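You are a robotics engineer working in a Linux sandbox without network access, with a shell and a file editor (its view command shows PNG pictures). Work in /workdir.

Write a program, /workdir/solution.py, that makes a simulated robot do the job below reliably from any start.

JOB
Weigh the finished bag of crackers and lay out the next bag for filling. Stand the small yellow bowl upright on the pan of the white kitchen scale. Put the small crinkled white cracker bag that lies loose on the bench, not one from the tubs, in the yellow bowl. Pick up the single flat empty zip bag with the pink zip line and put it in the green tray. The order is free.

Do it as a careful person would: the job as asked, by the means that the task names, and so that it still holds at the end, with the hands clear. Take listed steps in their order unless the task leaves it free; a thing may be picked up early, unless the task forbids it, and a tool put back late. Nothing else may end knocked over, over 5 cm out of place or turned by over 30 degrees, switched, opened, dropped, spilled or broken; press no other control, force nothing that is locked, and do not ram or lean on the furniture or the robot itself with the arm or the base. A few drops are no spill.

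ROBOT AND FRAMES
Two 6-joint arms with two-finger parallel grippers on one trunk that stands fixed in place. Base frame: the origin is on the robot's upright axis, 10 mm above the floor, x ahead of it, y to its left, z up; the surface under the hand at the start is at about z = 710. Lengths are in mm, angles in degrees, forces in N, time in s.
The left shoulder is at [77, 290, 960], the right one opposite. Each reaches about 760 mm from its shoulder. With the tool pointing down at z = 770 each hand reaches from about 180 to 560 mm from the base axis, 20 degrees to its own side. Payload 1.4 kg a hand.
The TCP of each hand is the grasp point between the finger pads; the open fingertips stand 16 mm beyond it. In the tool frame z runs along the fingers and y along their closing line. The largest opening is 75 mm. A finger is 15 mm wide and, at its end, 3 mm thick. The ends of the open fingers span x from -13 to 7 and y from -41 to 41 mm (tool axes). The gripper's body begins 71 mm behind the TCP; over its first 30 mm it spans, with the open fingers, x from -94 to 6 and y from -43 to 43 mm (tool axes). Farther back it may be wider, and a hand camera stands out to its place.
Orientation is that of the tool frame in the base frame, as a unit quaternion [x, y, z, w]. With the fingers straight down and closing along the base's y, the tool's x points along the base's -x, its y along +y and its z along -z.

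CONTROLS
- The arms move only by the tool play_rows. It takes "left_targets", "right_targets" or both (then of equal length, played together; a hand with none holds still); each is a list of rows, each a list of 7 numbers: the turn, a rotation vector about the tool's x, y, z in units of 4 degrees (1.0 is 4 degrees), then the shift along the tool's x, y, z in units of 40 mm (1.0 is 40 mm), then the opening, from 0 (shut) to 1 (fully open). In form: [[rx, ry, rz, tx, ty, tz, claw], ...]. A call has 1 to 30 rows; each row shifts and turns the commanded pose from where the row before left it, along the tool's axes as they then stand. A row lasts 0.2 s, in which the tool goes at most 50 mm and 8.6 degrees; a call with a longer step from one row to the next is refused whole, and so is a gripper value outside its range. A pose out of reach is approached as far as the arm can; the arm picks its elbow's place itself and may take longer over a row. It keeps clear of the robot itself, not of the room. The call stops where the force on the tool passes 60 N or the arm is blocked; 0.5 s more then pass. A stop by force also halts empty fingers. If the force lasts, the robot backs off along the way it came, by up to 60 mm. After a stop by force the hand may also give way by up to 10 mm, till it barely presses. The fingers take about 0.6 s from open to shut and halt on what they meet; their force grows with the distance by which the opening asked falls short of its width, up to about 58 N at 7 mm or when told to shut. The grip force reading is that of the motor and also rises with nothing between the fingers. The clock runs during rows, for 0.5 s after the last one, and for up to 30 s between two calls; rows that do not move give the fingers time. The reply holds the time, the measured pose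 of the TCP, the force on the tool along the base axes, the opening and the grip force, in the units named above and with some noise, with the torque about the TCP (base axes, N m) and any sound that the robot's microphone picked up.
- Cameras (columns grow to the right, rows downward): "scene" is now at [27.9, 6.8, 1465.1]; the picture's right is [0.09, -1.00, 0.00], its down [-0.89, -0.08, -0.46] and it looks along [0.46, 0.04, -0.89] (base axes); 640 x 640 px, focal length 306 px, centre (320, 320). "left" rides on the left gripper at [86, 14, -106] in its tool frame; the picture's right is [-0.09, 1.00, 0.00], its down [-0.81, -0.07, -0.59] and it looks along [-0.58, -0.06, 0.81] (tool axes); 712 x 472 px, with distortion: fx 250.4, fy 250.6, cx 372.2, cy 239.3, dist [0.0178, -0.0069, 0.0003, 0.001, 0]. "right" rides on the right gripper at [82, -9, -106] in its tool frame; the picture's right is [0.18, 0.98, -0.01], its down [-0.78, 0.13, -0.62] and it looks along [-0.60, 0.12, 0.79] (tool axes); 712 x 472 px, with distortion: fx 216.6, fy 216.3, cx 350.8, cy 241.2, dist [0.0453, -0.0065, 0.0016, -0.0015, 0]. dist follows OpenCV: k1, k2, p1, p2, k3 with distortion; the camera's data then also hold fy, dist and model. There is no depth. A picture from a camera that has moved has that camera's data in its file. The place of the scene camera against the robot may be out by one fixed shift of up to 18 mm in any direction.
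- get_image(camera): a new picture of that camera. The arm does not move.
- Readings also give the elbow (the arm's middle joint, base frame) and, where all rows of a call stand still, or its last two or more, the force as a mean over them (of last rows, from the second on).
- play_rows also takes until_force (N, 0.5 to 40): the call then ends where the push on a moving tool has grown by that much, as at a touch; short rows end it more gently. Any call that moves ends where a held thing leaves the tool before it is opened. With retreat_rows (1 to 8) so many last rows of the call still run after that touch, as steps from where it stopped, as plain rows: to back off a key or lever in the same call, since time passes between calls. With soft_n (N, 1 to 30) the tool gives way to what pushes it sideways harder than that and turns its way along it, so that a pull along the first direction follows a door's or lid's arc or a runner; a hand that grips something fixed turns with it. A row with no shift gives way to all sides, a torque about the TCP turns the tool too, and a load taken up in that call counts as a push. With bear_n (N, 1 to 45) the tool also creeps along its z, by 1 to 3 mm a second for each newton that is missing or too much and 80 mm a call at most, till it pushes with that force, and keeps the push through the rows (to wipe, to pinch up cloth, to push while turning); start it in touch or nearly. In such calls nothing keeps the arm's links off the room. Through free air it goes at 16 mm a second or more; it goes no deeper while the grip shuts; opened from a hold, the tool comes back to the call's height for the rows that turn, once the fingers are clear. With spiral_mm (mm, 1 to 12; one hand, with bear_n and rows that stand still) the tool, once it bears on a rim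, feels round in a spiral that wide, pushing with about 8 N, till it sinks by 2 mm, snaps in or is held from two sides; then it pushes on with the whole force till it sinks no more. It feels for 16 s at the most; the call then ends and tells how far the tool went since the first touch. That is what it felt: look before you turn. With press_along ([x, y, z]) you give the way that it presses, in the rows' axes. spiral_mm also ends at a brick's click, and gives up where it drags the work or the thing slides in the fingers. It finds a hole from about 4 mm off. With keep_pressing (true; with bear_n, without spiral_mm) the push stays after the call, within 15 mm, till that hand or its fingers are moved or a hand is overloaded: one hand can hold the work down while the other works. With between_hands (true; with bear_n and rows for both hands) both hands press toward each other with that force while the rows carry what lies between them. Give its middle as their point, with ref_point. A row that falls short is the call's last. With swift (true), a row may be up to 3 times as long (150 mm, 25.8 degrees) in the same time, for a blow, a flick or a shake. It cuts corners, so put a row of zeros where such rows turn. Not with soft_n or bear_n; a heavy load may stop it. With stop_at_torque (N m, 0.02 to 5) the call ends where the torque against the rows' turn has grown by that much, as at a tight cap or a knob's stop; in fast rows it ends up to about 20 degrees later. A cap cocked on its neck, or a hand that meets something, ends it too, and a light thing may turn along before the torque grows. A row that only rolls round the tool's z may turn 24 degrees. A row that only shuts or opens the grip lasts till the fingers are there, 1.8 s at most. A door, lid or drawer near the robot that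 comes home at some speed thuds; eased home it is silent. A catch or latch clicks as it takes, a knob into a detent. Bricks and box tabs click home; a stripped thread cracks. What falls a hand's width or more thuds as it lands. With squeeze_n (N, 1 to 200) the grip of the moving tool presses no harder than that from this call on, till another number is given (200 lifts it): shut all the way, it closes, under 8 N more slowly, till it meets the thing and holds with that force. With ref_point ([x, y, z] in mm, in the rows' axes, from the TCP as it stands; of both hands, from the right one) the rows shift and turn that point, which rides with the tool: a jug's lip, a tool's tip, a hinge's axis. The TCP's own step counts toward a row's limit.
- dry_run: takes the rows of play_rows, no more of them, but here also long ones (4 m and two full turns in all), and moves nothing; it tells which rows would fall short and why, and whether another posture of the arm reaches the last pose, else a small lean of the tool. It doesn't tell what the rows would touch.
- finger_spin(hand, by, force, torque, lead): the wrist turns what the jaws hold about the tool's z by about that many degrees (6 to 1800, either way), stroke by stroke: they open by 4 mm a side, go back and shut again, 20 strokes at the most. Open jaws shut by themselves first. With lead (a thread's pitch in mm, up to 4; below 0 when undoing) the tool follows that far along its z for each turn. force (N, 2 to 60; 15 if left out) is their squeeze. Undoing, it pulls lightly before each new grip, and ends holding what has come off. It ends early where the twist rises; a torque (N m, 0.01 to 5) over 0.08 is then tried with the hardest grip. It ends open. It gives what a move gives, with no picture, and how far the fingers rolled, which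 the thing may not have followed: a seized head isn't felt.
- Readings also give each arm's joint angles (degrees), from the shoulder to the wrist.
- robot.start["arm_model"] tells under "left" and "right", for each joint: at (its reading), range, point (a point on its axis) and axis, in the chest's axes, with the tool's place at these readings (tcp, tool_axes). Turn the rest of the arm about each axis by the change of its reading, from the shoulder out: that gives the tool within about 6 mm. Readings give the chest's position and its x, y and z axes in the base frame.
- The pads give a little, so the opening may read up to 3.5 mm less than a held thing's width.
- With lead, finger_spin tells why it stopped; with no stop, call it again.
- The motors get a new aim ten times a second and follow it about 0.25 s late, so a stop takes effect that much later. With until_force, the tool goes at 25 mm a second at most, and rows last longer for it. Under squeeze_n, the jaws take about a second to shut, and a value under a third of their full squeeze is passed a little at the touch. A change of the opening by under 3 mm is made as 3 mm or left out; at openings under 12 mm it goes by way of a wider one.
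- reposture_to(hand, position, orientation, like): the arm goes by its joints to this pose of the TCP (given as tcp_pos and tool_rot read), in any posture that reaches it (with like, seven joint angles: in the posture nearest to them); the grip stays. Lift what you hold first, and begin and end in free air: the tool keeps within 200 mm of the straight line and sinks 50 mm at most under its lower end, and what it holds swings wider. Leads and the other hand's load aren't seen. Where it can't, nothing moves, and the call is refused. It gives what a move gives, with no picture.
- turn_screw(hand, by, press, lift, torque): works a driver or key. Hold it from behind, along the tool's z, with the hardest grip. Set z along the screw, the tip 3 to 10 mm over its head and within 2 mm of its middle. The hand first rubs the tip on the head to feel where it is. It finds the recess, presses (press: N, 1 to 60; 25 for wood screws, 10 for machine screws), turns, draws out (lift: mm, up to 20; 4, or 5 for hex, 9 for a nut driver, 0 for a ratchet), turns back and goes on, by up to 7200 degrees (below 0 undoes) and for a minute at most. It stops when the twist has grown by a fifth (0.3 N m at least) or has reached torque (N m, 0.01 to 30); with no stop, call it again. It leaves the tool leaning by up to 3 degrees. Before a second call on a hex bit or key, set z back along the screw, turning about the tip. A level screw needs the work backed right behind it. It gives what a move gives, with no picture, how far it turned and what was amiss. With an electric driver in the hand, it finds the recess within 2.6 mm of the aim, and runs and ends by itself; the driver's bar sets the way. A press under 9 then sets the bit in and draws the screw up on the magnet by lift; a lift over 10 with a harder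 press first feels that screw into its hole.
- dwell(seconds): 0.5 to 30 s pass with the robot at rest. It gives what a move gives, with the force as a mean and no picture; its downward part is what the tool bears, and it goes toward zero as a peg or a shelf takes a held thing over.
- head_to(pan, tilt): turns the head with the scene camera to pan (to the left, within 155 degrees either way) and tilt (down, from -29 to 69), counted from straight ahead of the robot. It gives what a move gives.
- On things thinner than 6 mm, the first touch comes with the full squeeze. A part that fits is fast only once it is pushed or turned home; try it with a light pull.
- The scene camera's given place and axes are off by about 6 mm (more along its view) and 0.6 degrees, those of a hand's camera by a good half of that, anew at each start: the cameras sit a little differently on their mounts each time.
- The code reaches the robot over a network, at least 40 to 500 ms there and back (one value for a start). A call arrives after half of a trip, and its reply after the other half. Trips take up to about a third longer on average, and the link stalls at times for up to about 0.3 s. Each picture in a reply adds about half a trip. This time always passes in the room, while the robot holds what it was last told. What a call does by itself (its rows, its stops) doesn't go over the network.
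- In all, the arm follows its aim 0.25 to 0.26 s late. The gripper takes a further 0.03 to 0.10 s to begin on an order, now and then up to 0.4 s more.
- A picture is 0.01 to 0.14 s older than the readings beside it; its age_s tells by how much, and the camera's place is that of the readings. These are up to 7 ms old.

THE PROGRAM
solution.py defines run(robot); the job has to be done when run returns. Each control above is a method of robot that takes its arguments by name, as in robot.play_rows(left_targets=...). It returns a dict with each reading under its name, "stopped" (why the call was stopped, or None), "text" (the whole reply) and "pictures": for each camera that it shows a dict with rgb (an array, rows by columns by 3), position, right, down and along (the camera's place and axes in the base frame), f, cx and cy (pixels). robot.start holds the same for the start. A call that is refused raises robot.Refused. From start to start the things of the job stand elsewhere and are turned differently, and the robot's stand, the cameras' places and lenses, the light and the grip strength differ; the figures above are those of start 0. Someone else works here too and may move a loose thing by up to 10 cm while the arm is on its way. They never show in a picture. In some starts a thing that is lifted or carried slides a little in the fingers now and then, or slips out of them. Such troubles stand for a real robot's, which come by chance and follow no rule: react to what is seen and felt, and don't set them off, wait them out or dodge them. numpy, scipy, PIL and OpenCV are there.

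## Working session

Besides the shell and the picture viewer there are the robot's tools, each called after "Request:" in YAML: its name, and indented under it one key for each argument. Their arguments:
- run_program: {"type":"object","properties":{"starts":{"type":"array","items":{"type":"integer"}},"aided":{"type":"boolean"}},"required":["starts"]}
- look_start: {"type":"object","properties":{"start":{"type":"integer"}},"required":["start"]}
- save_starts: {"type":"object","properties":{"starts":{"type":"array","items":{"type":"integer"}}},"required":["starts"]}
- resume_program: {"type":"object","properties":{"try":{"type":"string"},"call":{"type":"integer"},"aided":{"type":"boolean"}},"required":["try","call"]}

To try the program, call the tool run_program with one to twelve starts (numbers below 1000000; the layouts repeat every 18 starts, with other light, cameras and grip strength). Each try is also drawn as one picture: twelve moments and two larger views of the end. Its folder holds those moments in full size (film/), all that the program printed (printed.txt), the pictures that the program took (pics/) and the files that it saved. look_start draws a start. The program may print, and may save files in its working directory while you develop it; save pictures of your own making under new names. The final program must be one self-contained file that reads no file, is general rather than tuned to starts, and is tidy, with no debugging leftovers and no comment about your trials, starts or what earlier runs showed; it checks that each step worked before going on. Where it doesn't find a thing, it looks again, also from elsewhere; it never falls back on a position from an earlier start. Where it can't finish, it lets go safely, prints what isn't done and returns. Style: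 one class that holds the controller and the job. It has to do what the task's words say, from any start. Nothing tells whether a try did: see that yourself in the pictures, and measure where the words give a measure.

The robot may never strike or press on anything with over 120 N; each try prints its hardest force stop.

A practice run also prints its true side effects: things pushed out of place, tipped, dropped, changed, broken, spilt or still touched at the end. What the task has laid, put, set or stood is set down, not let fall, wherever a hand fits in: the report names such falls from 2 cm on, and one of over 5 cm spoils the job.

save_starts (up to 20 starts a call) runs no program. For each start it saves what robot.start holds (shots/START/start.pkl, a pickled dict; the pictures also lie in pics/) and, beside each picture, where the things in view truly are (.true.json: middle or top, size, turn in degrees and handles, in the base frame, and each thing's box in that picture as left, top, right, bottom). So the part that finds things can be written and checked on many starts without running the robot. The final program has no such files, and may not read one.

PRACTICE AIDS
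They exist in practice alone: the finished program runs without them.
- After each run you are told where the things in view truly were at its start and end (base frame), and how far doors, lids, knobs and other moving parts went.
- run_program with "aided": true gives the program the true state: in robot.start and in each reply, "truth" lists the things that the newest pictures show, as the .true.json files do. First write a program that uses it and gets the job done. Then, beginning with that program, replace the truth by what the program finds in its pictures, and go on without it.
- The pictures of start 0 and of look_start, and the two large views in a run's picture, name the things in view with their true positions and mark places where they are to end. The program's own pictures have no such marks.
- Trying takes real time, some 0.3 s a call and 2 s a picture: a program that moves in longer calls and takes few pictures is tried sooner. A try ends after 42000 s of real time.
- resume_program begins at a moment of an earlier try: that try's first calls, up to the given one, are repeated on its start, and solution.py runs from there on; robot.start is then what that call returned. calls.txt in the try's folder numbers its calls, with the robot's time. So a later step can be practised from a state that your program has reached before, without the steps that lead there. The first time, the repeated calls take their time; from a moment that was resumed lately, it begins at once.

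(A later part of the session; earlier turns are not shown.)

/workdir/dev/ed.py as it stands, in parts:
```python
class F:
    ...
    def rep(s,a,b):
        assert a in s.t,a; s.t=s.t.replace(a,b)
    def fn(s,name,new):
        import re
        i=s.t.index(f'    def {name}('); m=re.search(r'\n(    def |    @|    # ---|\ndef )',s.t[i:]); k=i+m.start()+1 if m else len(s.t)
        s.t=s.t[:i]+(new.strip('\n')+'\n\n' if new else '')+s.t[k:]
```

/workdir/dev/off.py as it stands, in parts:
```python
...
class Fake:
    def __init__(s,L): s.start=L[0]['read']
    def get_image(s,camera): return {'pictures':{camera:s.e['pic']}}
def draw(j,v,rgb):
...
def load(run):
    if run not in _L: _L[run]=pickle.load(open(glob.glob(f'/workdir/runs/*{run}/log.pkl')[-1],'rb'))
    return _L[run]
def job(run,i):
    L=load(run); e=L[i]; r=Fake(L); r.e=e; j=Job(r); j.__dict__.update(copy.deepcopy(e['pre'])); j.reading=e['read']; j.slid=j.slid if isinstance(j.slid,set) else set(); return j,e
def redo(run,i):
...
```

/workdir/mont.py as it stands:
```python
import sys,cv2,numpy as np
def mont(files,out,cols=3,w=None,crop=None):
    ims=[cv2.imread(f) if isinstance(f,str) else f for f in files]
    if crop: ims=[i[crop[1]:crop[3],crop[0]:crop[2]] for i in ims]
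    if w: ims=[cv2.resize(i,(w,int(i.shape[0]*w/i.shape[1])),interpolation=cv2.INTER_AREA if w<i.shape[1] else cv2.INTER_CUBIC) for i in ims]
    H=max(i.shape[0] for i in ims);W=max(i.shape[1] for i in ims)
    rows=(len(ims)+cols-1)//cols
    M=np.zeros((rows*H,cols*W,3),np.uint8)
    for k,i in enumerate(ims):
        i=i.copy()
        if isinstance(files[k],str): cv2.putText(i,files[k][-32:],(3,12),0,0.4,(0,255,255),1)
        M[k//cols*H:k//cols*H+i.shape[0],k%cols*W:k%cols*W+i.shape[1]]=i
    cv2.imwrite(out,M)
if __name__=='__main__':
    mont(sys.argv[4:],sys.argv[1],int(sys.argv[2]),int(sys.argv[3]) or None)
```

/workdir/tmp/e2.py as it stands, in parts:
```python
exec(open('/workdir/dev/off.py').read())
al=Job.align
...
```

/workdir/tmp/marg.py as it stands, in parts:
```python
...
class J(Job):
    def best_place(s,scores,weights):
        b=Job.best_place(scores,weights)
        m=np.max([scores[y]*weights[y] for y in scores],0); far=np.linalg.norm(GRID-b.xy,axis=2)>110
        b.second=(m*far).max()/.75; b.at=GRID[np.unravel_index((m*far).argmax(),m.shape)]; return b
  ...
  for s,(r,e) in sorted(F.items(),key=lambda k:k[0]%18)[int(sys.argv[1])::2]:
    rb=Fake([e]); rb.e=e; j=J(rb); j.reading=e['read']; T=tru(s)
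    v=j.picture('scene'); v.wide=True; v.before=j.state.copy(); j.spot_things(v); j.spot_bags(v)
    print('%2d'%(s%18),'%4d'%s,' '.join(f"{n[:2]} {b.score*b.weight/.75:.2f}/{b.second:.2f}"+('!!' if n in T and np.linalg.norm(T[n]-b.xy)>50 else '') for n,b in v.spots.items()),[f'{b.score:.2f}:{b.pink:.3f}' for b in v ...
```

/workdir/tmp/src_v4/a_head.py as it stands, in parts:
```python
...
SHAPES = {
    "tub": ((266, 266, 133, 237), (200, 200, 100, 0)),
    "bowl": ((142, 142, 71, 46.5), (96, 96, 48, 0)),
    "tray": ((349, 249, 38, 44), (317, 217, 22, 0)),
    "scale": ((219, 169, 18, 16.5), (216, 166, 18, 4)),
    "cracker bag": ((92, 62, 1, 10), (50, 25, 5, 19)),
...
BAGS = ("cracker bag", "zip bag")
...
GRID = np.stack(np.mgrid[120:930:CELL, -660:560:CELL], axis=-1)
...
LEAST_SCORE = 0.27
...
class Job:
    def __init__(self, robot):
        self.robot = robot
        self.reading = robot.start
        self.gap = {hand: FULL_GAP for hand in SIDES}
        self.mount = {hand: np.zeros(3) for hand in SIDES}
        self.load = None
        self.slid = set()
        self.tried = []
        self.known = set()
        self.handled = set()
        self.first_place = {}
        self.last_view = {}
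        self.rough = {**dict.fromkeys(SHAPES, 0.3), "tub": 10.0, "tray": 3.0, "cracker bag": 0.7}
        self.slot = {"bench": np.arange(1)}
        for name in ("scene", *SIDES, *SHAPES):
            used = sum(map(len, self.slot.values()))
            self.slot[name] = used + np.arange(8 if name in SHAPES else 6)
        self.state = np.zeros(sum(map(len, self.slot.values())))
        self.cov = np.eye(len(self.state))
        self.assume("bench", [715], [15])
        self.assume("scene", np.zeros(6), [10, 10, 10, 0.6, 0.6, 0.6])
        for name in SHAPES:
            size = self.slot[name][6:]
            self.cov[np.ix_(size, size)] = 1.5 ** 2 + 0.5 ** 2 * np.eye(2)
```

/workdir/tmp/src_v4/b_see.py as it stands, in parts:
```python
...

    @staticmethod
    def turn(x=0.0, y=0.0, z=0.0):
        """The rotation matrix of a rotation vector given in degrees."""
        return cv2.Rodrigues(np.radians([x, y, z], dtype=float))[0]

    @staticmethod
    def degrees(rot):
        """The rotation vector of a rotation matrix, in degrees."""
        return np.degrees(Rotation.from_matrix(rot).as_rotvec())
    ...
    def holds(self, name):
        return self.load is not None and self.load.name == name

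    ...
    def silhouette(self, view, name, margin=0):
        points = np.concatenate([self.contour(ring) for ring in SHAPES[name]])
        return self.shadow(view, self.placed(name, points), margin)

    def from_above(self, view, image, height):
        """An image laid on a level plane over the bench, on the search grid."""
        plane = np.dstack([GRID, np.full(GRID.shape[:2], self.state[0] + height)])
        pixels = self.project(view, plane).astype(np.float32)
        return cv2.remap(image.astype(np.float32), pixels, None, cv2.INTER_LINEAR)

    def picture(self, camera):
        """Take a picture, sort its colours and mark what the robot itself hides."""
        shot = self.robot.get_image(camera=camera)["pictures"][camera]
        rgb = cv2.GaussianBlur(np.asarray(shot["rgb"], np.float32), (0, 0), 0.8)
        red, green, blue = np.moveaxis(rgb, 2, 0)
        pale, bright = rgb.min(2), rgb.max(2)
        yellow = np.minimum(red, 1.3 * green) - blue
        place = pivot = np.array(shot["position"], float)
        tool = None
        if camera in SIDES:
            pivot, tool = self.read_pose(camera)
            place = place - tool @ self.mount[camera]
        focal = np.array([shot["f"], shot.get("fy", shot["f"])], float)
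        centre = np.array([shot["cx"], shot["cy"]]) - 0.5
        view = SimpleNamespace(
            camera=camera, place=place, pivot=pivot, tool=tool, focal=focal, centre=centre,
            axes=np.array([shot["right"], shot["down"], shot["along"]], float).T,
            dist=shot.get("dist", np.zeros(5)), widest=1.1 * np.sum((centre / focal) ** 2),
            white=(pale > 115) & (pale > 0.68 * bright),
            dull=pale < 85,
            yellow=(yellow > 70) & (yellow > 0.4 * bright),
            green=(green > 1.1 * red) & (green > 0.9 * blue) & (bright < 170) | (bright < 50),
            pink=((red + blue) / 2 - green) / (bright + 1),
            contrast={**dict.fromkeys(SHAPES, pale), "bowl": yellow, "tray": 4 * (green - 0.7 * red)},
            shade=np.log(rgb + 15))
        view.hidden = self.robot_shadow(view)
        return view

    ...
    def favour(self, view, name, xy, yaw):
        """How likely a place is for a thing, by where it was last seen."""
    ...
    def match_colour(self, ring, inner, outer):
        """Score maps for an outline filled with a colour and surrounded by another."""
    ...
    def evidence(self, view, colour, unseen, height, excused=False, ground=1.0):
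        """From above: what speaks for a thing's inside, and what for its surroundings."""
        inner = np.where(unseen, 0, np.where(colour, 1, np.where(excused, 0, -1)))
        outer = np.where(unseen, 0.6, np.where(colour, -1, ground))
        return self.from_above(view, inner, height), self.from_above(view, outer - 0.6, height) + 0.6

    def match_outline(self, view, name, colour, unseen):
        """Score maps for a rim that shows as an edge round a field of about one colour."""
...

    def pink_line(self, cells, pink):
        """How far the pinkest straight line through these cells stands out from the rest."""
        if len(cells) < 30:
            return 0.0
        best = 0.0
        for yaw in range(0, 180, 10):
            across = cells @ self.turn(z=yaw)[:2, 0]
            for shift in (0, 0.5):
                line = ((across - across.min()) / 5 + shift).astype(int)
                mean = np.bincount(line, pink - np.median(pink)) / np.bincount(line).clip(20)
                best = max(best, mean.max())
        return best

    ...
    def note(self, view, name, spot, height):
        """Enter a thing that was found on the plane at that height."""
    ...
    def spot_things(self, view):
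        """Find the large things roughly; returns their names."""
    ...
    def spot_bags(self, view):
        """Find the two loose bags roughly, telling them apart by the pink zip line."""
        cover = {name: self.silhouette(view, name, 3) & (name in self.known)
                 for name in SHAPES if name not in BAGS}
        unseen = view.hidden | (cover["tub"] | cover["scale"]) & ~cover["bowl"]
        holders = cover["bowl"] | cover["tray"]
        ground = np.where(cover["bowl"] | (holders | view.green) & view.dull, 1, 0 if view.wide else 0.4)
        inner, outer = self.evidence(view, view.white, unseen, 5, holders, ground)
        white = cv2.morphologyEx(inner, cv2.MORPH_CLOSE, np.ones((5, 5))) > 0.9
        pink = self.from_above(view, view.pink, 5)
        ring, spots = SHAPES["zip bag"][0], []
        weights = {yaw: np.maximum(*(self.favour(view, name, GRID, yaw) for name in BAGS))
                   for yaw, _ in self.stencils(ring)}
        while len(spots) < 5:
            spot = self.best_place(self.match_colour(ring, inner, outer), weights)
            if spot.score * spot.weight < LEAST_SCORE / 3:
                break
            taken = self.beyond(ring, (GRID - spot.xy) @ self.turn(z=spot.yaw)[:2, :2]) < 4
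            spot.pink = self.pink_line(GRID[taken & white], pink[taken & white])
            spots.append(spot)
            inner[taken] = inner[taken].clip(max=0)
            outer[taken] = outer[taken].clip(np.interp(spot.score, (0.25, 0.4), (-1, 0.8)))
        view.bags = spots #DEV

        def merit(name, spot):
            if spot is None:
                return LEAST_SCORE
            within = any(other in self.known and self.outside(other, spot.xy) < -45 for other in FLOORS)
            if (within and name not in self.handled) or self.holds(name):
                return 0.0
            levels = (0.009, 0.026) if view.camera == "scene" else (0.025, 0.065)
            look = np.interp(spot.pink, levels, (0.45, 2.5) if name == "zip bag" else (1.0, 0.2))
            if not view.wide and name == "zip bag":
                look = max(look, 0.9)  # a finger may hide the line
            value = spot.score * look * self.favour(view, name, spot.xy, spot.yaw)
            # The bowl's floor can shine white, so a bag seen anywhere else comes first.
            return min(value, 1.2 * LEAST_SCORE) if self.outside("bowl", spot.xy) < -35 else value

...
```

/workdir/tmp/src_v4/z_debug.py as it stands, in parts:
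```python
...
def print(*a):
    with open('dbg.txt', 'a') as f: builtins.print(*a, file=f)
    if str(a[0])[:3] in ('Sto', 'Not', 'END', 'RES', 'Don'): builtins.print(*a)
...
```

View /workdir/tmp/a.png

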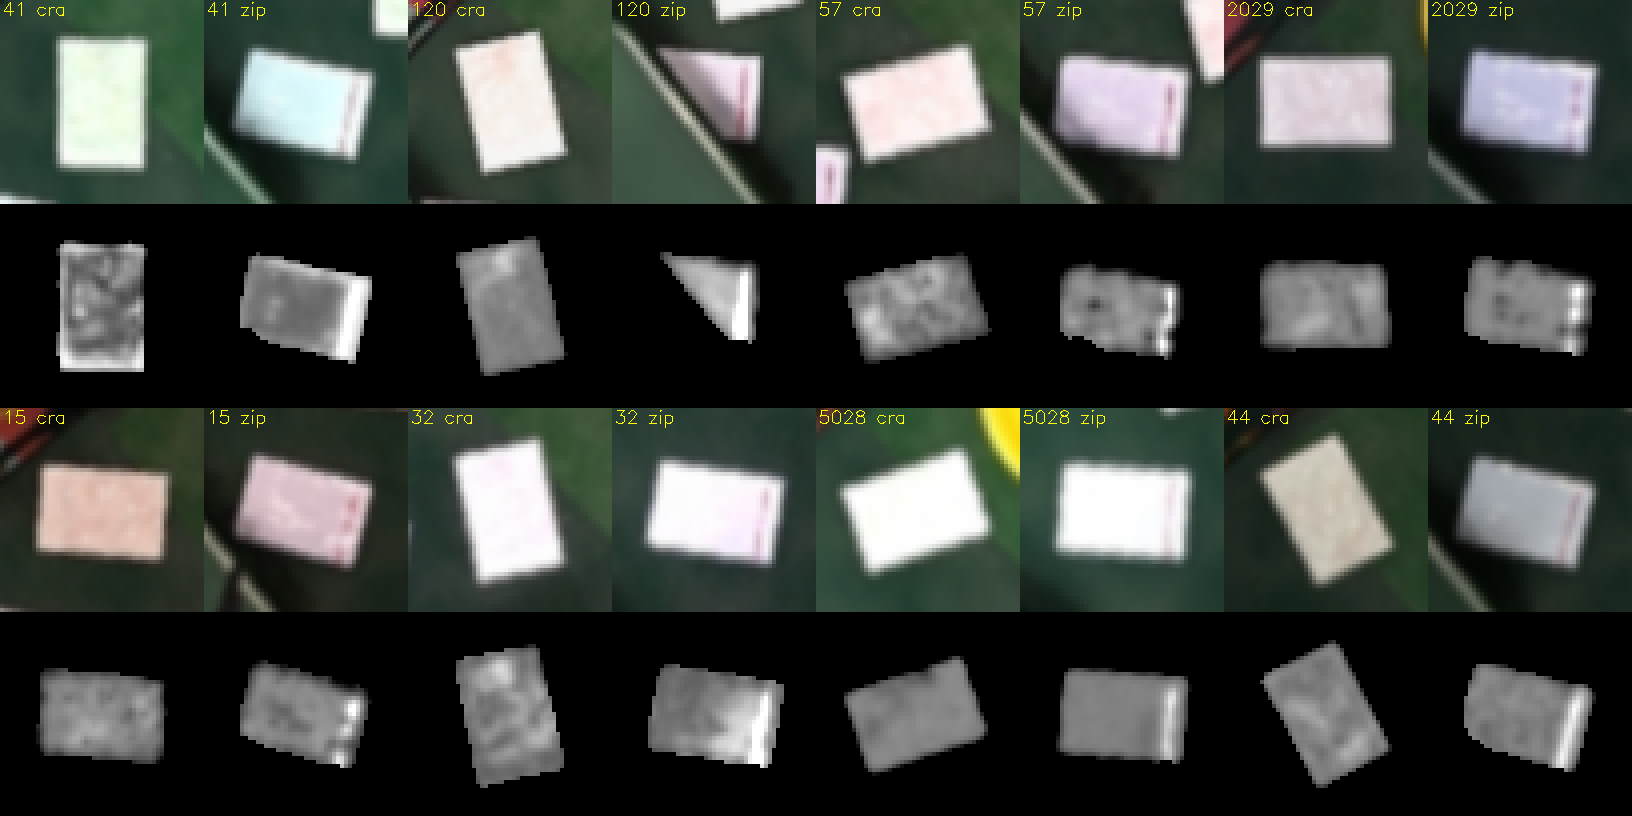

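```bash
cd /workdir && cat > tmp/t.py <<'E'
exec(open('dev/off.py').read())
out=pickle.load(open('tmp/col.pkl','rb'))
P=np.stack(np.mgrid[-25:26,-25:26],-1)*3.
def line(cells,f,med=True):
    best=0
    for yaw in range(0,180,10):
        a=cells@Job.turn(z=yaw)[:2,0]
        for sh in(0,.5):
            l=((a-a.min())/5+sh).astype(int)
            m=np.bincount(l,f-np.median(f))/np.bincount(l).clip(20)
            best=max(best,m.max())
    return best
def V(t,m):
    o={}
    for k in(3,5):
        K=cv2.getStructuringElement(cv2.MORPH_ELLIPSE,(k,k))
        lg=np.log(t+15); d=cv2.morphologyEx(lg,cv2.MORPH_BLACKHAT,K)
        r,g,b=np.moveaxis(t,2,0); br=t.max(2); pink=((r+b)/2-g)/(br+1); rg=(r-g)/(br+1)
        o[f'bh{k}']=line(P[m],(d[...,1]-d[...,0])[m])
        o[f'minp{k}']=line(P[m],np.minimum(d[...,1],pink-np.median(pink[m]))[m].clip(0))
        o[f'minrg{k}']=line(P[m],np.minimum(d[...,1],rg-np.median(rg[m]))[m].clip(0))
        o[f'minrgn{k}']=line(P[m],np.minimum(d[...,1],rg-np.median(rg[m]))[m])
    mix=(0.75*r+.25*b-g)/(br+1); o['mix']=line(P[m],mix[m])
    o['min']=line(P[m],np.minimum(pink-np.median(pink[m]),.6*(rg-np.median(rg[m])))[m])
    return o
R=[(s,c,n,V(t,m)) for s,c,n,t,m in out]
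for k in R[0][3]:
    for cam in(('scene',),('left','right')):
        a=sorted((round(1000*v[k]),s) for s,c,n,v in R if c in cam and n=='cracker bag')[-5:]; b=sorted((round(1000*v[k]),s) for s,c,n,v in R if c in cam and n=='zip bag')[:5]
        print(k,cam[0],a,'|',b)
E
python3 tmp/t.py
```

```text
bh3 scene [(4, 22), (4, 27), (4, 123), (4, 2021), (4, 5022)] | [(7, 115), (8, 24), (8, 25), (8, 26), (8, 2027)]
bh3 left [(4, 5102), (5, 5050), (5, 5052), (5, 5058), (5, 5076)] | [(15, 5045), (16, 5099), (19, 5077), (23, 5015), (23, 5057)]
minp3 scene [(4, 124), (4, 2021), (4, 5022), (4, 5085), (5, 120)] | [(12, 2027), (14, 2029), (16, 15), (16, 2016), (16, 2028)]
minp3 left [(5, 5091), (5, 5103), (6, 5088), (7, 5052), (8, 5070)] | [(22, 5045), (22, 5099), (29, 5015), (31, 5077), (32, 5057)]
minrg3 scene [(6, 5058), (6, 5071), (6, 5103), (7, 22), (7, 123)] | [(12, 2027), (16, 2028), (18, 25), (18, 5028), (19, 115)]
minrg3 left [(8, 5071), (8, 5076), (9, 15), (9, 5091), (10, 5052)] | [(22, 5045), (22, 5099), (29, 5015), (31, 5077), (32, 5057)]
minrgn3 scene [(4, 123), (4, 124), (4, 5054), (4, 5071), (4, 5085)] | [(7, 2028), (12, 2027), (17, 5028), (18, 25), (19, 26)]
minrgn3 left [(6, 5071), (8, 15), (8, 5070), (9, 5091), (10, 5052)] | [(20, 5045), (22, 5099), (29, 5015), (31, 5077), (32, 5057)]
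bh5 scene [(9, 5016), (10, 12), (10, 27), (12, 15), (12, 120)] | [(17, 5028), (20, 2028), (22, 2016), (23, 35), (23, 109)]
bh5 left [(11, 5091), (11, 5100), (12, 5082), (14, 15), (14, 5070)] | [(22, 5045), (31, 5099), (39, 5077), (41, 5015), (47, 5057)]
minp5 scene [(8, 12), (8, 57), (8, 5066), (9, 27), (12, 120)] | [(19, 2027), (19, 2029), (20, 35), (21, 15), (21, 109)]
minp5 left [(8, 5082), (8, 5091), (10, 5052), (14, 5088), (16, 5070)] | [(24, 5045), (29, 5099), (40, 5051), (42, 5015), (44, 5047)]
minrg5 scene [(13, 15), (13, 22), (13, 31), (13, 113), (17, 120)] | [(25, 5028), (29, 2028), (32, 2027), (36, 35), (37, 33)]
minrg5 left [(16, 15), (16, 5091), (17, 5055), (19, 5052), (22, 5070)] | [(25, 5045), (34, 5099), (48, 5015), (49, 5077), (55, 5057)]
minrgn5 scene [(10, 6), (10, 44), (11, 113), (11, 124), (17, 120)] | [(18, 2028), (24, 5028), (32, 2027), (34, 15), (34, 120)]
minrgn5 left [(14, 5055), (16, 15), (16, 5091), (19, 5052), (22, 5070)] | [(23, 5045), (33, 5099), (48, 5015), (48, 5077), (55, 5057)]
mix scene [(14, 27), (14, 2023), (16, 57), (26, 120), (32, 41)] | [(26, 5028), (28, 15), (32, 33), (33, 35), (34, 2029)]
mix left [(15, 5091), (16, 5064), (17, 5), (22, 5052), (30, 5070)] | [(24, 5045), (37, 5099), (56, 5047), (58, 5077), (61, 5066)]
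min scene [(10, 47), (10, 2023), (11, 57), (15, 120), (19, 41)] | [(17, 5028), (18, 2029), (19, 15), (20, 57), (21, 35)]
min left [(10, 5050), (10, 5091), (11, 5064), (13, 5052), (23, 5070)] | [(15, 5045), (24, 5099), (35, 5077), (38, 5047), (39, 5066)]
```

```bash
cd /workdir && cat dev/ed.py && cat > tmp/e.py <<'E'
import sys; sys.path.insert(0,'dev')
from ed import F
with F('a_head') as f:
    f.rep('''        self.load = None
        self.slid''','''        self.gain = {camera: self.white_balance(shot["rgb"]) for camera, shot in robot.start["pictures"].items()}
        self.load = None
        self.slid''')
    f.rep('''"tub": ((266, 266, 133, 237), (200, 200, 100, 0))''','''"tub": ((269, 269, 134.5, 239), (202, 202, 101, 0))''')
with F('b_see') as f:
    f.rep('''    def picture(self, camera):''','''    @staticmethod
    def white_balance(rgb):
        """The gain of each colour that makes the palest things in a picture white."""
        pixels = np.reshape(rgb, (-1, 3))
        palest = pixels[pixels.min(1) >= np.percentile(pixels.min(1), 98)]
        return np.float32(np.clip(245 / palest.mean(0), 1, 1.6))

    def picture(self, camera):''')
    f.rep('''        rgb = cv2.GaussianBlur(np.asarray(shot["rgb"], np.float32), (0, 0), 0.8)
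''','''        rgb = cv2.GaussianBlur(np.float32(shot["rgb"]) * self.gain[camera], (0, 0), 0.8)
''')
    f.rep('''            white=(pale > 115) & (pale > 0.68 * bright),''','''            white=pale > np.maximum(0.68 * bright, 0.6 * cv2.dilate(pale, np.ones((5, 5)))).clip(115),''')
    f.fn('pink_line','''    def pink_line(self, view, patch):
        """How clearly a thin straight line, darker and pinker than the rest, crosses a patch of the grid."""
        if patch.sum() < 30:
            return 0.0
        cross = cv2.getStructuringElement(cv2.MORPH_CROSS, (3, 3))
        dark = cv2.morphologyEx(self.from_above(view, view.shade[..., 1], 5), cv2.MORPH_BLACKHAT, cross)
        pink = self.from_above(view, view.pink, 5)[patch]
        mark = np.clip(pink - np.median(pink), 0, dark[patch])
        best = 0.0
        for yaw, shift in product(range(0, 180, 10), (0, 0.5)):
            across = GRID[patch] @ self.turn(z=yaw)[:2, 0]
            line = ((across - across.min()) / 5 + shift).astype(int)
            best = max(best, np.max(np.bincount(line, mark) / np.bincount(line).clip(20)))
        return best
''')
    f.rep('''        pink = self.from_above(view, view.pink, 5)
        ring, spots''','''        ring, spots''')
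    f.rep('self.pink_line(GRID[taken & white], pink[taken & white])','self.pink_line(view, taken & white)')
    f.rep('(0.009, 0.026) if view.camera == "scene" else (0.025, 0.065)','(0.005, 0.014) if view.camera == "scene" else (0.012, 0.035)')
E
python3 tmp/e.py
python3 - <<'E'
import re
s=open('/workdir/dev/off.py').read()
s=s.replace("    def __init__(s,L): s.start=L[0]['read']\n","""    def __init__(s,L,run=None):
        s.start=dict(L[0]['read']); s.start['pictures']={}
        if run:
            for c in('scene','left','right'):
                f=sorted(glob.glob(f'/workdir/runs/*{run}/pics/*_{c}.png'))
                s.start['pictures'][c]={'rgb':cv2.imread(f[0])[:,:,::-1]}
""").replace("r=Fake(L); r.e=e;","r=Fake(L,run); r.e=e;")
open('/workdir/dev/off.py','w').write(s)
E
ls runs/034_start2030/pics | head -12; ls runs/021_start18/pics | head -5; du -sh runs; df -h . | tail -1
```

```text
class F:
    def __init__(s,n): s.p=f'/workdir/src/{n}.py'; s.t=open(s.p).read()
    def __enter__(s): return s
    def __exit__(s,e,*a):
        if e is None: open(s.p,'w').write(s.t)
    def rep(s,a,b):
        assert a in s.t,a; s.t=s.t.replace(a,b)
    def fn(s,name,new):
        import re
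        i=s.t.index(f'    def {name}('); m=re.search(r'\n(    def |    @|    # ---|\ndef )',s.t[i:]); k=i+m.start()+1 if m else len(s.t)
        s.t=s.t[:i]+(new.strip('\n')+'\n\n' if new else '')+s.t[k:]
000_left.json
000_left.png
000_right.json
000_right.png
000_scene.json
000_scene.png
002_left.json
002_left.png
005_left.json
005_left.png
006_right.json
006_right.png
6.0G	runs
/dev/vda        252G  8.2G   73G  11% /ls: cannot access 'runs/021_start18/pics': No such file or directory
```

```bash
cd /workdir && cat > tmp/t.py <<'E'
exec(open('dev/off.py').read())
import os
out=pickle.load(open('tmp/col.pkl','rb'))
G={}
for s,c,n,t,m in out:
    if (s,c) not in G and os.path.exists(f'shots/{s}'): G[s,c]=Job.white_balance(cv2.imread(f'shots/{s}/pics/000_{c}.png')[:,:,::-1])
for c in('scene','left','right'):
  for n in BAGS:
    A=np.array([np.median(t[m],0)*G[s,c] for s,cc,nn,t,m in out if (cc,nn)==(c,n) and (s,c) in G])
    print(c,n,len(A),'pale',np.sort(A.min(1))[[0,1,2,-2,-1]],'ratio',(100*np.sort(A.min(1)/A.max(1)))[:5])
print(np.percentile([g.max() for g in G.values()],[50,90,100])*100)
E
python3 tmp/t.py; sed -i 's/rb=Fake(\[e\]); rb.e=e; j=J(rb)/rb=Fake([e],r); rb.e=e; j=J(rb)/' tmp/marg.py; (python3 tmp/marg.py 0 & python3 tmp/marg.py 1; wait) | sort -n | sed "s/, '0\.[012][0-9]:[0-9.]*'//g; s/'//g"
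```

```text
scene cracker bag 78 pale [190.3 191.1 192.7 251.9 253.6] ratio [80.5 86.1 86.3 86.3 86.5]
scene zip bag 15 pale [166.1 181.7 181.9 228.1 251.5] ratio [85.2 85.2 86.7 89.8 90.2]
left cracker bag 65 pale [201.  207.8 210.  254.7 256.1] ratio [88.7 89.3 90.4 90.7 90.9]
left zip bag 28 pale [206.4 208.  209.4 252.5 253.7] ratio [84.7 84.8 84.8 85.3 86.6]
right cracker bag 66 pale [196.5 199.7 204.6 253.9 254.7] ratio [83.5 87.9 89.3 89.6 90.2]
right zip bag 87 pale [197.5 198.7 203.6 254.4 254.5] ratio [84.5 84.5 84.6 84.7 85. ]
[105.6 122.7 154.9]
 0   18 bo 0.99/0.10 tu 0.60/0.30 sc 0.93/0.41 tr 0.70/0.37 [0.91:0.025, 0.90:0.002] []
 0   36 bo 0.91/0.20 tu 0.52/0.31 sc 0.73/0.44 tr 0.68/0.35 [0.82:0.020, 0.58:0.003] []
 0  108 bo 0.98/0.06 tu 0.63/0.32 sc 0.88/0.41 tr 0.69/0.39 [0.87:0.025, 0.86:0.003] []
 0 2016 bo 0.99/0.00 tu 0.65/0.31 sc 0.94/0.41 tr 0.70/0.38 [0.89:0.019, 0.89:0.002] []
 1   19 bo 0.99/0.02 tu 0.57/0.32 sc 0.91/0.40 tr 0.72/0.39 [0.93:0.002, 0.91:0.022] []
 1   37 bo 0.96/0.01 tu 0.55/0.30 sc 0.83/0.39 tr 0.72/0.39 [0.92:0.002, 0.91:0.036] []
 1  109 bo 0.99/0.01 tu 0.58/0.35 sc 0.93/0.39 tr 0.70/0.39 [0.92:0.004, 0.87:0.022] []
 1 2017 bo 0.98/0.06 tu 0.57/0.32 sc 0.83/0.43 tr 0.72/0.37 [0.91:0.024, 0.90:0.002] []
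 2   38 bo 0.99/0.00 tu 0.60/0.33 sc 0.92/0.40 tr 0.66/0.47 [0.72:0.028, 0.81:0.002, 0.66:0.001] []
 2   56 bo 0.96/0.01 tu 0.56/0.35 sc 0.83/0.45 tr 0.72/0.44 [0.73:0.024, 0.80:0.002, 0.69:0.000] []
 2  110 bo 1.00/0.00 tu 0.62/0.35 sc 0.89/0.41 tr 0.73/0.44 [0.75:0.054, 0.78:0.005, 0.36:0.001] []
 2 2018 bo 0.95/0.00 tu 0.40/0.34 sc 0.62/0.43 tr 0.68/0.46 [0.86:0.003, 0.92:0.070, 0.69:0.001] []
 3   39 bo 0.83/0.07 tu 0.56/0.30 sc 0.82/0.38 tr 0.66/0.45 [0.83:0.003, 0.79:0.038] []
 3   57 bo 0.83/0.00 tu 0.60/0.30 sc 0.76/0.38 tr 0.68/0.43 [0.73:0.024, 0.67:0.003] []
 3  111 bo 0.82/0.00 tu 0.58/0.31 sc 0.81/0.30 tr 0.71/0.45 [0.82:0.003, 0.81:0.034] []
 3 2019 bo 0.83/0.02 tu 0.59/0.28 sc 0.90/0.38 tr 0.71/0.47 [0.81:0.001, 0.82:0.031] []
 3 2037 bo 0.85/0.01 tu 0.53/0.30 sc 0.84/0.32 tr 0.67/0.41 [0.88:0.003, 0.76:0.035] []
 4   22 bo 0.97/0.00 tu 0.61/0.32 sc 0.80/0.33 tr 0.69/0.38 [0.80:0.044, 0.79:0.003] []
 4   40 bo 0.96/0.00 tu 0.57/0.32 sc 0.79/0.32 tr 0.62/0.39 [0.87:0.023, 0.82:0.002, 0.50:0.001] []
 4  112 bo 0.98/0.00 tu 0.56/0.32 sc 0.83/0.33 tr 0.64/0.39 [0.90:0.003, 0.88:0.034] []
 4 2020 bo 0.98/0.00 tu 0.54/0.33 sc 0.83/0.28 tr 0.64/0.37 [0.86:0.022, 0.86:0.002] []
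 5   23 bo 1.00/0.00 tu 0.49/0.21 sc 0.88/0.38 tr 0.70/0.39 [0.96:0.003, 0.90:0.050] []
 5   41 bo 0.97/0.00 tu 0.46/0.24 sc 0.86/0.41 tr 0.70/0.42 [0.93:0.000, 0.91:0.038] []
 5  113 bo 0.92/0.00 tu 0.49/0.24 sc 0.74/0.42 tr 0.65/0.42 [0.91:0.031, 0.90:0.004] []
 5 2021 bo 0.93/0.00 tu 0.55/0.25 sc 0.76/0.43 tr 0.70/0.42 [0.89:0.027, 0.85:0.003] []
 6   24 bo 0.93/0.13 tu 0.52/0.27 sc 0.90/0.44 tr 0.71/0.46 [0.92:0.001, 0.83:0.025, 0.69:0.001] []
 6   42 bo 0.93/0.06 tu 0.53/0.27 sc 0.96/0.44 tr 0.70/0.49 [0.91:0.002, 0.83:0.029, 0.67:0.001] []
 6  114 bo 0.91/0.10 tu 0.53/0.28 sc 0.95/0.41 tr 0.73/0.46 [0.91:0.002, 0.84:0.036, 0.63:0.001] []
 6 2022 bo 0.95/0.00 tu 0.55/0.25 sc 0.95/0.38 tr 0.72/0.43 [0.93:0.001, 0.88:0.047, 0.69:0.001] []
 7   25 bo 0.92/0.00 tu 0.53/0.32 sc 0.80/0.43 tr 0.68/0.39 [0.85:0.020, 0.83:0.002] []
 7   43 bo 0.98/0.00 tu 0.52/0.29 sc 0.89/0.43 tr 0.66/0.39 [0.89:0.027, 0.86:0.002] []
 7  115 bo 0.98/0.00 tu 0.55/0.30 sc 0.89/0.45 tr 0.68/0.41 [0.86:0.019, 0.82:0.000, 0.40:0.000] []
 7 2023 bo 0.91/0.00 tu 0.51/0.38 sc 0.75/0.47 tr 0.67/0.37 [0.76:0.022, 0.59:0.001] []
 8   26 bo 0.86/0.02 tu 0.66/0.29 sc 0.98/0.43 tr 0.65/0.43 [0.87:0.002, 0.84:0.018] []
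 8   44 bo 0.98/0.00 tu 0.61/0.30 sc 0.97/0.43 tr 0.68/0.40 [0.93:0.003, 0.86:0.023] []
 8  116 bo 1.00/0.00 tu 0.59/0.28 sc 0.95/0.45 tr 0.72/0.39 [0.89:0.002, 0.86:0.022, 0.33:0.000] []
 8 2024 bo 0.99/0.00 tu 0.56/0.29 sc 0.97/0.42 tr 0.69/0.39 [0.93:0.002, 0.88:0.027] []
 9   27 bo 1.00/0.00 tu 0.65/0.32 sc 0.90/0.43 tr 0.74/0.43 [0.85:0.042, 0.85:0.004, 0.65:0.000] []
 9   45 bo 1.00/0.00 tu 0.63/0.28 sc 0.90/0.41 tr 0.74/0.43 [0.96:0.003, 0.94:0.042, 0.69:0.001] []
 9  117 bo 1.00/0.00 tu 0.64/0.30 sc 0.91/0.45 tr 0.69/0.44 [0.90:0.002, 0.90:0.025, 0.69:0.001] []
 9 2025 bo 1.00/0.00 tu 0.63/0.31 sc 0.91/0.44 tr 0.71/0.43 [0.88:0.026, 0.85:0.003, 0.65:0.000] []
10   28 bo 0.97/0.11 tu 0.54/0.27 sc 0.92/0.44 tr 0.73/0.44 [0.94:0.018, 0.91:0.002] []
10   46 bo 0.93/0.00 tu 0.48/0.33 sc 0.68/0.45 tr 0.69/0.43 [0.93:0.039, 0.91:0.003, 0.67:0.001] []
10  118 bo 0.91/0.06 tu 0.59/0.34 sc 0.89/0.39 tr 0.71/0.43 [0.90:0.002, 0.90:0.030, 0.31:0.000] []
10 2026 bo 0.98/0.12 tu 0.53/0.27 sc 0.89/0.42 tr 0.72/0.44 [0.95:0.033, 0.95:0.003, 0.32:0.000] []
11   29 bo 0.95/0.00 tu 0.52/0.31 sc 0.96/0.41 tr 0.70/0.40 [0.90:0.002, 0.87:0.035, 0.46:0.001] []
11   47 bo 0.97/0.00 tu 0.53/0.33 sc 0.95/0.43 tr 0.71/0.39 [0.90:0.002, 0.88:0.039] []
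11  119 bo 0.97/0.00 tu 0.57/0.36 sc 0.95/0.44 tr 0.71/0.41 [0.83:0.029, 0.78:0.002] []
11 2027 bo 0.95/0.06 tu 0.52/0.33 sc 0.97/0.45 tr 0.64/0.38 [0.87:0.013, 0.83:0.002] []
12   66 bo 0.92/0.00 tu 0.52/0.29 sc 0.84/0.34 tr 0.68/0.39 [0.84:0.002] []
12  120 bo 0.98/0.31 tu 0.63/0.29 sc 0.94/0.41 tr 0.72/0.39 [0.90:0.005, 0.69:0.001, 0.45:0.044] []
12 2028 bo 0.96/0.34 tu 0.62/0.32 sc 0.93/0.40 tr 0.67/0.42 [0.84:0.001, 0.57:0.000, 0.49:0.024] []
13   31 bo 0.87/0.06 tu 0.55/0.29 sc 0.85/0.43 tr 0.71/0.44 [0.93:0.003, 0.90:0.030, 0.48:0.001] []
13  121 bo 0.88/0.06 tu 0.60/0.32 sc 0.93/0.42 tr 0.70/0.42 [0.93:0.025, 0.90:0.004, 0.43:0.000] []
13 2029 bo 0.86/0.04 tu 0.58/0.32 sc 0.79/0.41 tr 0.72/0.44 [0.88:0.016, 0.87:0.003] []
14   32 bo 0.95/0.02 tu 0.60/0.30 sc 0.89/0.46 tr 0.69/0.43 [0.87:0.029, 0.75:0.002, 0.65:0.001] []
14  122 bo 0.91/0.03 tu 0.54/0.33 sc 0.68/0.44 tr 0.72/0.40 [0.86:0.037, 0.80:0.003] []
14 2030 bo 0.94/0.09 tu 0.59/0.31 sc 0.85/0.42 tr 0.73/0.43 [0.92:0.028, 0.90:0.002] []
15   33 bo 0.89/0.01 tu 0.62/0.33 sc 0.88/0.38 tr 0.75/0.41 [0.86:0.021, 0.80:0.004] []
15  123 bo 0.92/0.02 tu 0.62/0.34 sc 0.92/0.35 tr 0.72/0.39 [0.86:0.019, 0.81:0.004] []
15 2031 bo 0.90/0.02 tu 0.61/0.36 sc 0.79/0.39 tr 0.74/0.44 [0.88:0.003, 0.84:0.019] []
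16   34 bo 0.96/0.00 tu 0.57/0.34 sc 0.95/0.44 tr 0.75/0.48 [0.89:0.033, 0.86:0.003] []
16  124 bo 0.96/0.00 tu 0.51/0.36 sc 0.83/0.43 tr 0.72/0.45 [0.95:0.038, 0.95:0.004] []
17   35 bo 0.98/0.01 tu 0.59/0.34 sc 0.90/0.43 tr 0.69/0.38 [0.92:0.003, 0.80:0.019] []
17  125 bo 0.95/0.07 tu 0.62/0.36 sc 0.88/0.42 tr 0.70/0.40 [0.90:0.001, 0.81:0.029] []
```

```bash
cd /workdir && cat > tmp/e.py <<'E'
import sys; sys.path.insert(0,'dev')
from ed import F
with F('b_see') as f:
    f.rep('''    def pink_line(''','''    def match_thing(self, view, name, unseen):
        """Score maps for one of the large things."""
        if name in ("tub", "tray"):
            return self.match_outline(view, name, view.green == (name == "tray"), unseen)
        ring = SHAPES[name][0]
        colour = view.yellow if name == "bowl" else view.white
        height, shaded = ring[3] + self.state[self.slot[name][2]], ~view.green & self.holds("bowl")
        return self.match_colour(ring, *self.evidence(view, colour, unseen, height, shaded))

    def pink_line(''')
    f.fn('spot_things','''    def spot_things(self, view):
        """Find the large things roughly; returns their names."""
        found, unseen = [], view.hidden
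        for name in ("bowl", "tub", "scale", "tray"):
            sought = view.camera == "scene" or name in ("bowl", "scale") or name not in self.known
            if sought and not self.holds(name):
                scores = self.match_thing(view, name, unseen)
                spot = self.best_place(scores, {yaw: self.favour(view, name, GRID, yaw) for yaw in scores})
                view.__dict__.setdefault("spots", {})[name] = spot #DEV
                if spot.score * spot.weight > LEAST_SCORE:
                    self.note(view, name, spot, SHAPES[name][0][3] + self.state[self.slot[name][2]])
                    found.append(name)
            if name in self.known and name in ("bowl", "tub"):
                unseen = unseen | self.silhouette(view, name, 3)
        return found
''')
    f.rep('''    def align(self, view):''','''    def gauge(self, view):
        """Guess the head's height over the bench: the one from which the things have their right size."""
        index = self.slot[view.camera][2]

        def match(error):
            self.state[index] = error
            return sum(np.max(list(self.match_thing(view, name, view.hidden).values())) for name in ("tub", "scale"))

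        self.state[index] = max(range(-30, 21, 10), key=match)

    def align(self, view):''')
    f.rep('''            self.align(view)
''','''            self.align(view)
        elif not self.known:
            self.gauge(view)
''')
E
python3 tmp/e.py;  sed -i 's/j.spot_things(v); j.spot_bags(v)/j.gauge(v); j.spot_things(v); j.spot_bags(v)/' tmp/marg.py; (python3 tmp/marg.py 0 & python3 tmp/marg.py 1; wait) | sort -n | sed "s/, '0\.[012][0-9]:[0-9.]*'//g; s/'//g" > tmp/m.txt; grep -E " (36|2018|46|122|2023|57|113) bo" tmp/m.txt; for k in 6 8 10; do sort -k$k,$k tmp/m.txt | head -2; done; grep -v '\[\]$' tmp/m.txt; grep '!!' tmp/m.txt; grep -n -A75 "PLAN zip" runs/034_start2030/dbg.txt | head -64 | cut -c1-175
```

```text
 0   36 bo 1.00/0.30 tu 0.68/0.32 sc 0.90/0.40 tr 0.69/0.36 [0.86:0.020, 0.71:0.003] []
 2 2018 bo 0.99/0.00 tu 0.46/0.30 sc 0.90/0.37 tr 0.72/0.45 [0.85:0.003, 0.90:0.067, 0.69:0.001] []
 3   57 bo 0.82/0.00 tu 0.67/0.34 sc 0.90/0.37 tr 0.65/0.40 [0.75:0.004, 0.77:0.020] []
 5  113 bo 1.00/0.00 tu 0.58/0.28 sc 0.85/0.37 tr 0.67/0.38 [0.95:0.003, 0.88:0.031] []
 7 2023 bo 0.99/0.00 tu 0.62/0.31 sc 0.91/0.42 tr 0.71/0.40 [0.82:0.025, 0.73:0.002] []
10   46 bo 0.99/0.13 tu 0.51/0.28 sc 0.92/0.40 tr 0.74/0.40 [0.94:0.004, 0.93:0.038, 0.61:0.001] []
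14  122 bo 0.96/0.02 tu 0.61/0.37 sc 0.90/0.40 tr 0.71/0.40 [0.91:0.004, 0.91:0.035] []
 2 2018 bo 0.99/0.00 tu 0.46/0.30 sc 0.90/0.37 tr 0.72/0.45 [0.85:0.003, 0.90:0.067, 0.69:0.001] []
 5   41 bo 1.00/0.00 tu 0.50/0.19 sc 0.88/0.37 tr 0.69/0.40 [0.94:0.000, 0.90:0.043] []
10  118 bo 0.90/0.06 tu 0.66/0.41 sc 0.85/0.24 tr 0.49/0.40 [0.87:0.003, 0.80:0.031] []
 5  113 bo 1.00/0.00 tu 0.58/0.28 sc 0.85/0.37 tr 0.67/0.38 [0.95:0.003, 0.88:0.031] []
10  118 bo 0.90/0.06 tu 0.66/0.41 sc 0.85/0.24 tr 0.49/0.40 [0.87:0.003, 0.80:0.031] []
11 2027 bo 0.94/0.04 tu 0.54/0.32 sc 0.97/0.42 tr 0.61/0.38 [0.86:0.019, 0.85:0.002] []
57:PLAN zip bag right cost 3.4 off [ 0.   0.8 17.7] ypr [-9. 20.  0.] loc [-90.  20.  -0.] {'be': 55, 'tr': 46, 'tu': 47} 6.9s
58-  mv r [ 422. -152.   97.] [-9. 20.  0.] x1 err [-6.4 -4.4 -1.4] [-0.2  0.9  0.3] F[-5. -3.  1.] g28.1
59-135 LOOK 19 right z723 e[ 0.   2.3  0.3 -0.7 -3.2  5.5] sc(488,209,-48) zi(451,-157,81)
60-  mv r [ 441. -155.   44.] [-9. 20.  0.] x1 err [-0.6  1.4  0.2] [-0.3  0.1  0.2] F[-6. -2.  2.] g28.1
61-138 LOOK 20 right z723 e[-0.5  3.5  0.8 -0.7 -3.2  5.6] zi(451,-157,81)
62-  mv r [ 451. -156.   23.] [-9. 20.  0.] x4 err [0.4 0.3 0.2] [-0.1  0.2  0.2] F[-0.  0.  0.] g28.1
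63-  press 7 0 [-9. 20.  0.] [ 8.5  3.4 -6.6] z 16.1 [-9. 22. -1.] [-2.7, -1.8, 10.1] g 0.0
64-153 LOOK 21 right z723 e[-0.5  3.5  0.8 -0.7 -3.2  5.6]
65-  mv r [ 459. -153.   44.] [-9. 22. -1.] x3 err [-2.8  0.1 -0.9] [-0.1  0.5  0.1] F[-1. -0. -2.] g0.0
66-  fingers 28.0 28.1 0.1
67-161 LOOK 22 right z723 e[-0.5  3.5  0.8 -0.7 -3.2  5.6]
68-Stopped a step: the zip bag could not be pinched
69-  mv r [ 457. -153.  105.] [-9. 21. -0.] x1 err [ 2.5  0.5 -0.9] [ 0.3 -0.6 -0. ] F[-1.  0. -2.] g28.1
70-  mv r [ 270. -460.  277.] [-0.  0. -0.] x1 err [-0.3  2.1  4.5] [ 0.2 -1.3 -0.2] F[-4.  4. -4.] g28.1
71-169 LOOK 23 scene z723 e[ 5.8 -7.1 -0.5 -0.   0.3  0.1] bo(476,220,-90 h18 t0,0) tu(632,38,-90) sc(488,209,-48) tr(622,-393,-33) cr(480,218,120 h27 t0,0) zi(448,-148,81)
72:PLAN zip bag right cost 4.4 off [ 0.   0.8 17.7] ypr [-9. 20.  0.] loc [-90.  20.  -0.] {'be': 55, 'tr': 54, 'tu': 41} 5.8s
73-  mv r [ 418. -142.   97.] [-9. 20.  0.] x1 err [-8.5 -0.2  1.6] [-0.1  1.   0.4] F[-6. -3.  0.] g28.1
74-177 LOOK 24 right z723 e[-0.9  3.5  1.1 -0.8 -3.2  5.3] sc(488,209,-48)
75-Stopped a step: the zip bag is not where it was
76-  mv r [ 270. -460.  277.] [-0.  0. -0.] x1 err [ 2.1  1.9 -3.1] [ 0.2 -1.1 -0.3] F[-4.  4. -3.] g28.1
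77-183 LOOK 25 scene z723 e[ 5.6 -7.1 -0.5 -0.   0.3  0.1] bo(476,220,-89 h18 t0,-0) tu(632,38,-90) sc(488,209,-48) tr(622,-393,-33) cr(480,218,120 h27 t0,0) zi(448,-148,81)
78:PLAN zip bag right cost 5.4 off [-0.4  0.7 17.7] ypr [21. 20.  0.] loc [-60.  20.  -0.] {'be': 56, 'tu': 48} 4.2s
79-  mv r [ 420. -158.   97.] [21. 20.  0.] x1 err [-5.1 -3.1 -2.3] [0.1 0.9 0.6] F[-7. -3.  0.] g28.1
80-190 LOOK 26 right z723 e[-1.9  2.3  6.1 -1.6 -4.1  4.8] bo(475,215,-92 h19 t0,-0) sc(488,209,-48) zi(448,-148,80)
81-  mv r [ 438. -151.   44.] [20. 20.  0.] x1 err [-0.2  1.3  1.5] [-0.4 -0.3  0.2] F[-6. -3.  3.] g28.1
82-194 LOOK 27 right z723 e[-3.4  2.3 10.2 -2.1 -3.4  4.5] bo(479,219,-90 h18 t-0,-0) sc(488,210,-48) zi(462,-166,49)
83-  mv r [ 437. -150.  101.] [20. 19.  1.] x2 err [0.9 0.2 0.4] [ 0.1  0.2 -0.2] F[ 1.  0. -3.] g28.1
84-  mv r [ 433. -159.   97.] [-11.  20.   0.] x1 err [3.6 2.5 4.9] [ 0.5 -0.5  0. ] F[ 4.  2. -2.] g28.1
85-202 LOOK 28 right z723 e[ -5.5   2.7  32.8  -1.5 -10.3   4.2] zi(498,-166,74)
86-  mv r [ 469. -172.   97.] [14. 20.  0.] x1 err [-0.5 -1.8  5.3] [-0.4 -0.6 -0.4] F[-7. -1.  1.] g28.1
87-208 LOOK 29 right z723 e[-5.7  0.7 45.9 -3.5 -7.9  5.6] bo(549,376,-91 h4 t4,-8) sc(518,302,-28) zi(478,-152,81)
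88-  mv r [ 450. -162.   97.] [21. 20.  1.] x1 err [-1.2 -2.6 -6.1] [-0.3  1.2 -0.5] F[ 8.  2. -3.] g28.1
89-212 LOOK 30 right z724 e[-10.3  -2.4  40.4  -3.   -6.9   3.9] sc(533,314,-29) zi(477,-150,78)
90-  mv r [ 468. -153.   44.] [18. 20.  1.] x5 err [ 0.8  0.4 10.9] [ 0.   0.5 -0.5] F[-5. -1. 26.] g27.8
91-220 LOOK 31 right z724 e[-8.6  0.3 34.  -2.9 -7.8  4. ] sc(542,321,11) zi(474,-154,77)
92-  mv r [ 473. -154.   22.] [17. 20.  1.] x3 err [-18.1  -0.6  29.3] [-1.1  5.8 -0.5] F[-0.  1.  5.] g28.1
93-Stopped a step: the right hand stopped: stopped in row 3 (right hand): the force on the tool passed its limit at 63 N (the readings are from after the stop); the commanded 
94-  mv r [ 455. -154.  105.] [17. 14. -0.] x2 err [ 0.1 -0.5  1.5] [-0.2 -0.2 -0. ] F[ 1. -0. -2.] g28.1
95-  mv r [ 270. -460.  276.] [-0.  0. -0.] x1 err [1.6 1.6 0.6] [ 0.7 -0.7  0.3] F[ 2. -2. -0.] g28.1
96-234 LOOK 32 scene z724 e[ 6.3 -7.5 -3.2  0.   0.3  0.1] bo(489,227,-90 h-1 t2,-3) tu(630,38,-90) sc(487,209,-48) tr(619,-390,-33) cr(492,223,120 h9 t0,0) zi(461,-162,79)
97:PLAN zip bag right cost 5.4 off [ 0.   0.8 17.7] ypr [-11.  20.   1.] loc [-90.  20.  -0.] {'be': 55, 'tr': 35, 'tu': 43} 3.8s
98-  mv r [ 432. -155.   97.] [-11.  20.   1.] x1 err [-0.9 -5.4  4.2] [-0.4 -0.   0.1] F[1. 0. 1.] g28.1
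99-242 LOOK 33 right z724 e[-21.2  -6.8  32.6  -4.2 -13.3   4.2] zi(517,-177,80)
100:PLAN zip bag SLIDE right cost 2.7 off [ 0.2  6.7 16.4] ypr [57. 25. 22.] loc [-24.  26.  22.] {'be': 38, 'tr': 24} 5.3s
101-  mv r [ 466. -190.   87.] [57. 25. 22.] x1 err [3.5 3.3 2. ] [-0.2 -0.7 -0.1] F[-4. -1.  2.] g0.0
102-250 LOOK 34 right z724 e[-20.   -7.1  11.    5.2 -10.5   2.6] zi(453,-146,73)
103-  mv r [ 471. -187.  101.] [54. 32. 15.] x2 err [-0.6 -0.9 -0.8] [ 0.2  0.2 -0.1] F[-1.  0. -2.] g0.0
104-  mv r [ 400. -152.   87.] [49. 25. 22.] x1 err [4.6 0.3 3.3] [ 0.5 -0.6  0.4] F[ 6.  3. -2.] g0.0
105-257 LOOK 35 right z725 e[-23.7  -5.9  10.9   7.5  -7.5   2.5] zi(452,-144,70)
106-  mv r [ 431. -144.   40.] [46. 25. 22.] x2 err [ 0.  -0.2 -1.4] [-0.3  0.1 -0.2] F[-4. -4.  2.] g0.0
107-262 LOOK 36 right z725 e[-19.9  -0.5  15.1   6.7  -5.3   1.9] zi(452,-144,69)
108-  mv r [ 446. -141.   21.] [46. 25. 22.] x5 err [5.2 1.1 2.8] [ 0.3 -1.  -0.1] F[3. 2. 3.] g0.0
109-  press 3 0.0 [46. 25. 22.] [-46.1  59.3   1.2] z 25.2 [45. 24. 24.] [-0.5, -4.1, 7.5] g 0.0
110-  mv r [405. -80. 105.] [45. 24. 24.] x2 err [-1.1  1.1  0.7] [0.8 0.9 0.1] F[-3. -3. -2.] g0.0
111-  mv r [ 270. -460.  275.] [-0.  0. -0.] x1 err [-0.7  1.5  2. ] [-0.  -1.5 -0.2] F[-7.  4. -5.] g0.0
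112-284 LOOK 37 scene z725 e[ 6.4 -7.  -4.9  0.   0.2  0. ] bo(474,219,-86 h18 t0,-0) tu(629,38,-90) sc(486,208,-48) tr(617,-389,-33) cr(480,218,120 h28 t0,0) zi(407,-93,93)
113:PLAN zip bag right cost 6.7 off [-0.4  0.7 17.7] ypr [33. 20.  1.] loc [-60.  20.  -0.] {'be': 56, 'tu': 39} 4.4s
114-  mv r [ 382. -108.   98.] [33. 20.  1.] x1 err [-1.7  0.3  3.2] [0.7 0.3 0.4] F[-7. -4.  2.] g28.1
115-293 LOOK 38 right z726 e[-24.6   3.7  46.7  -1.9  -1.1   2.8] bo(490,313,-91 h19 t0,-0) sc(481,275,-56) zi(407,-95,90)
116-  mv r [ 398. -100.   44.] [30. 19.  1.] x5 err [8.5 5.8 9.4] [ 1.5 -1.8  0.2] F[-5. -4. 29.] g27.8
117-301 LOOK 39 right z726 e[-24.3   4.2  44.2  -3.4  -3.9   2.1] sc(478,269,-56)
118-Stopped a step: the zip bag is not where it was
119-  mv r [407. -94. 105.] [30. 24.  3.] x3 err [-2.8 -1.6 -0.7] [-0.6  0.8 -0. ] F[ 1.  0. -2.] g28.1
120-  mv r [ 270. -460.  274.] [-0.  0. -0.] x1 err [ 0.9  2.2 -2.6] [ 1.2 -2.   0.2] F[-3.  2. -2.] g28.1
```

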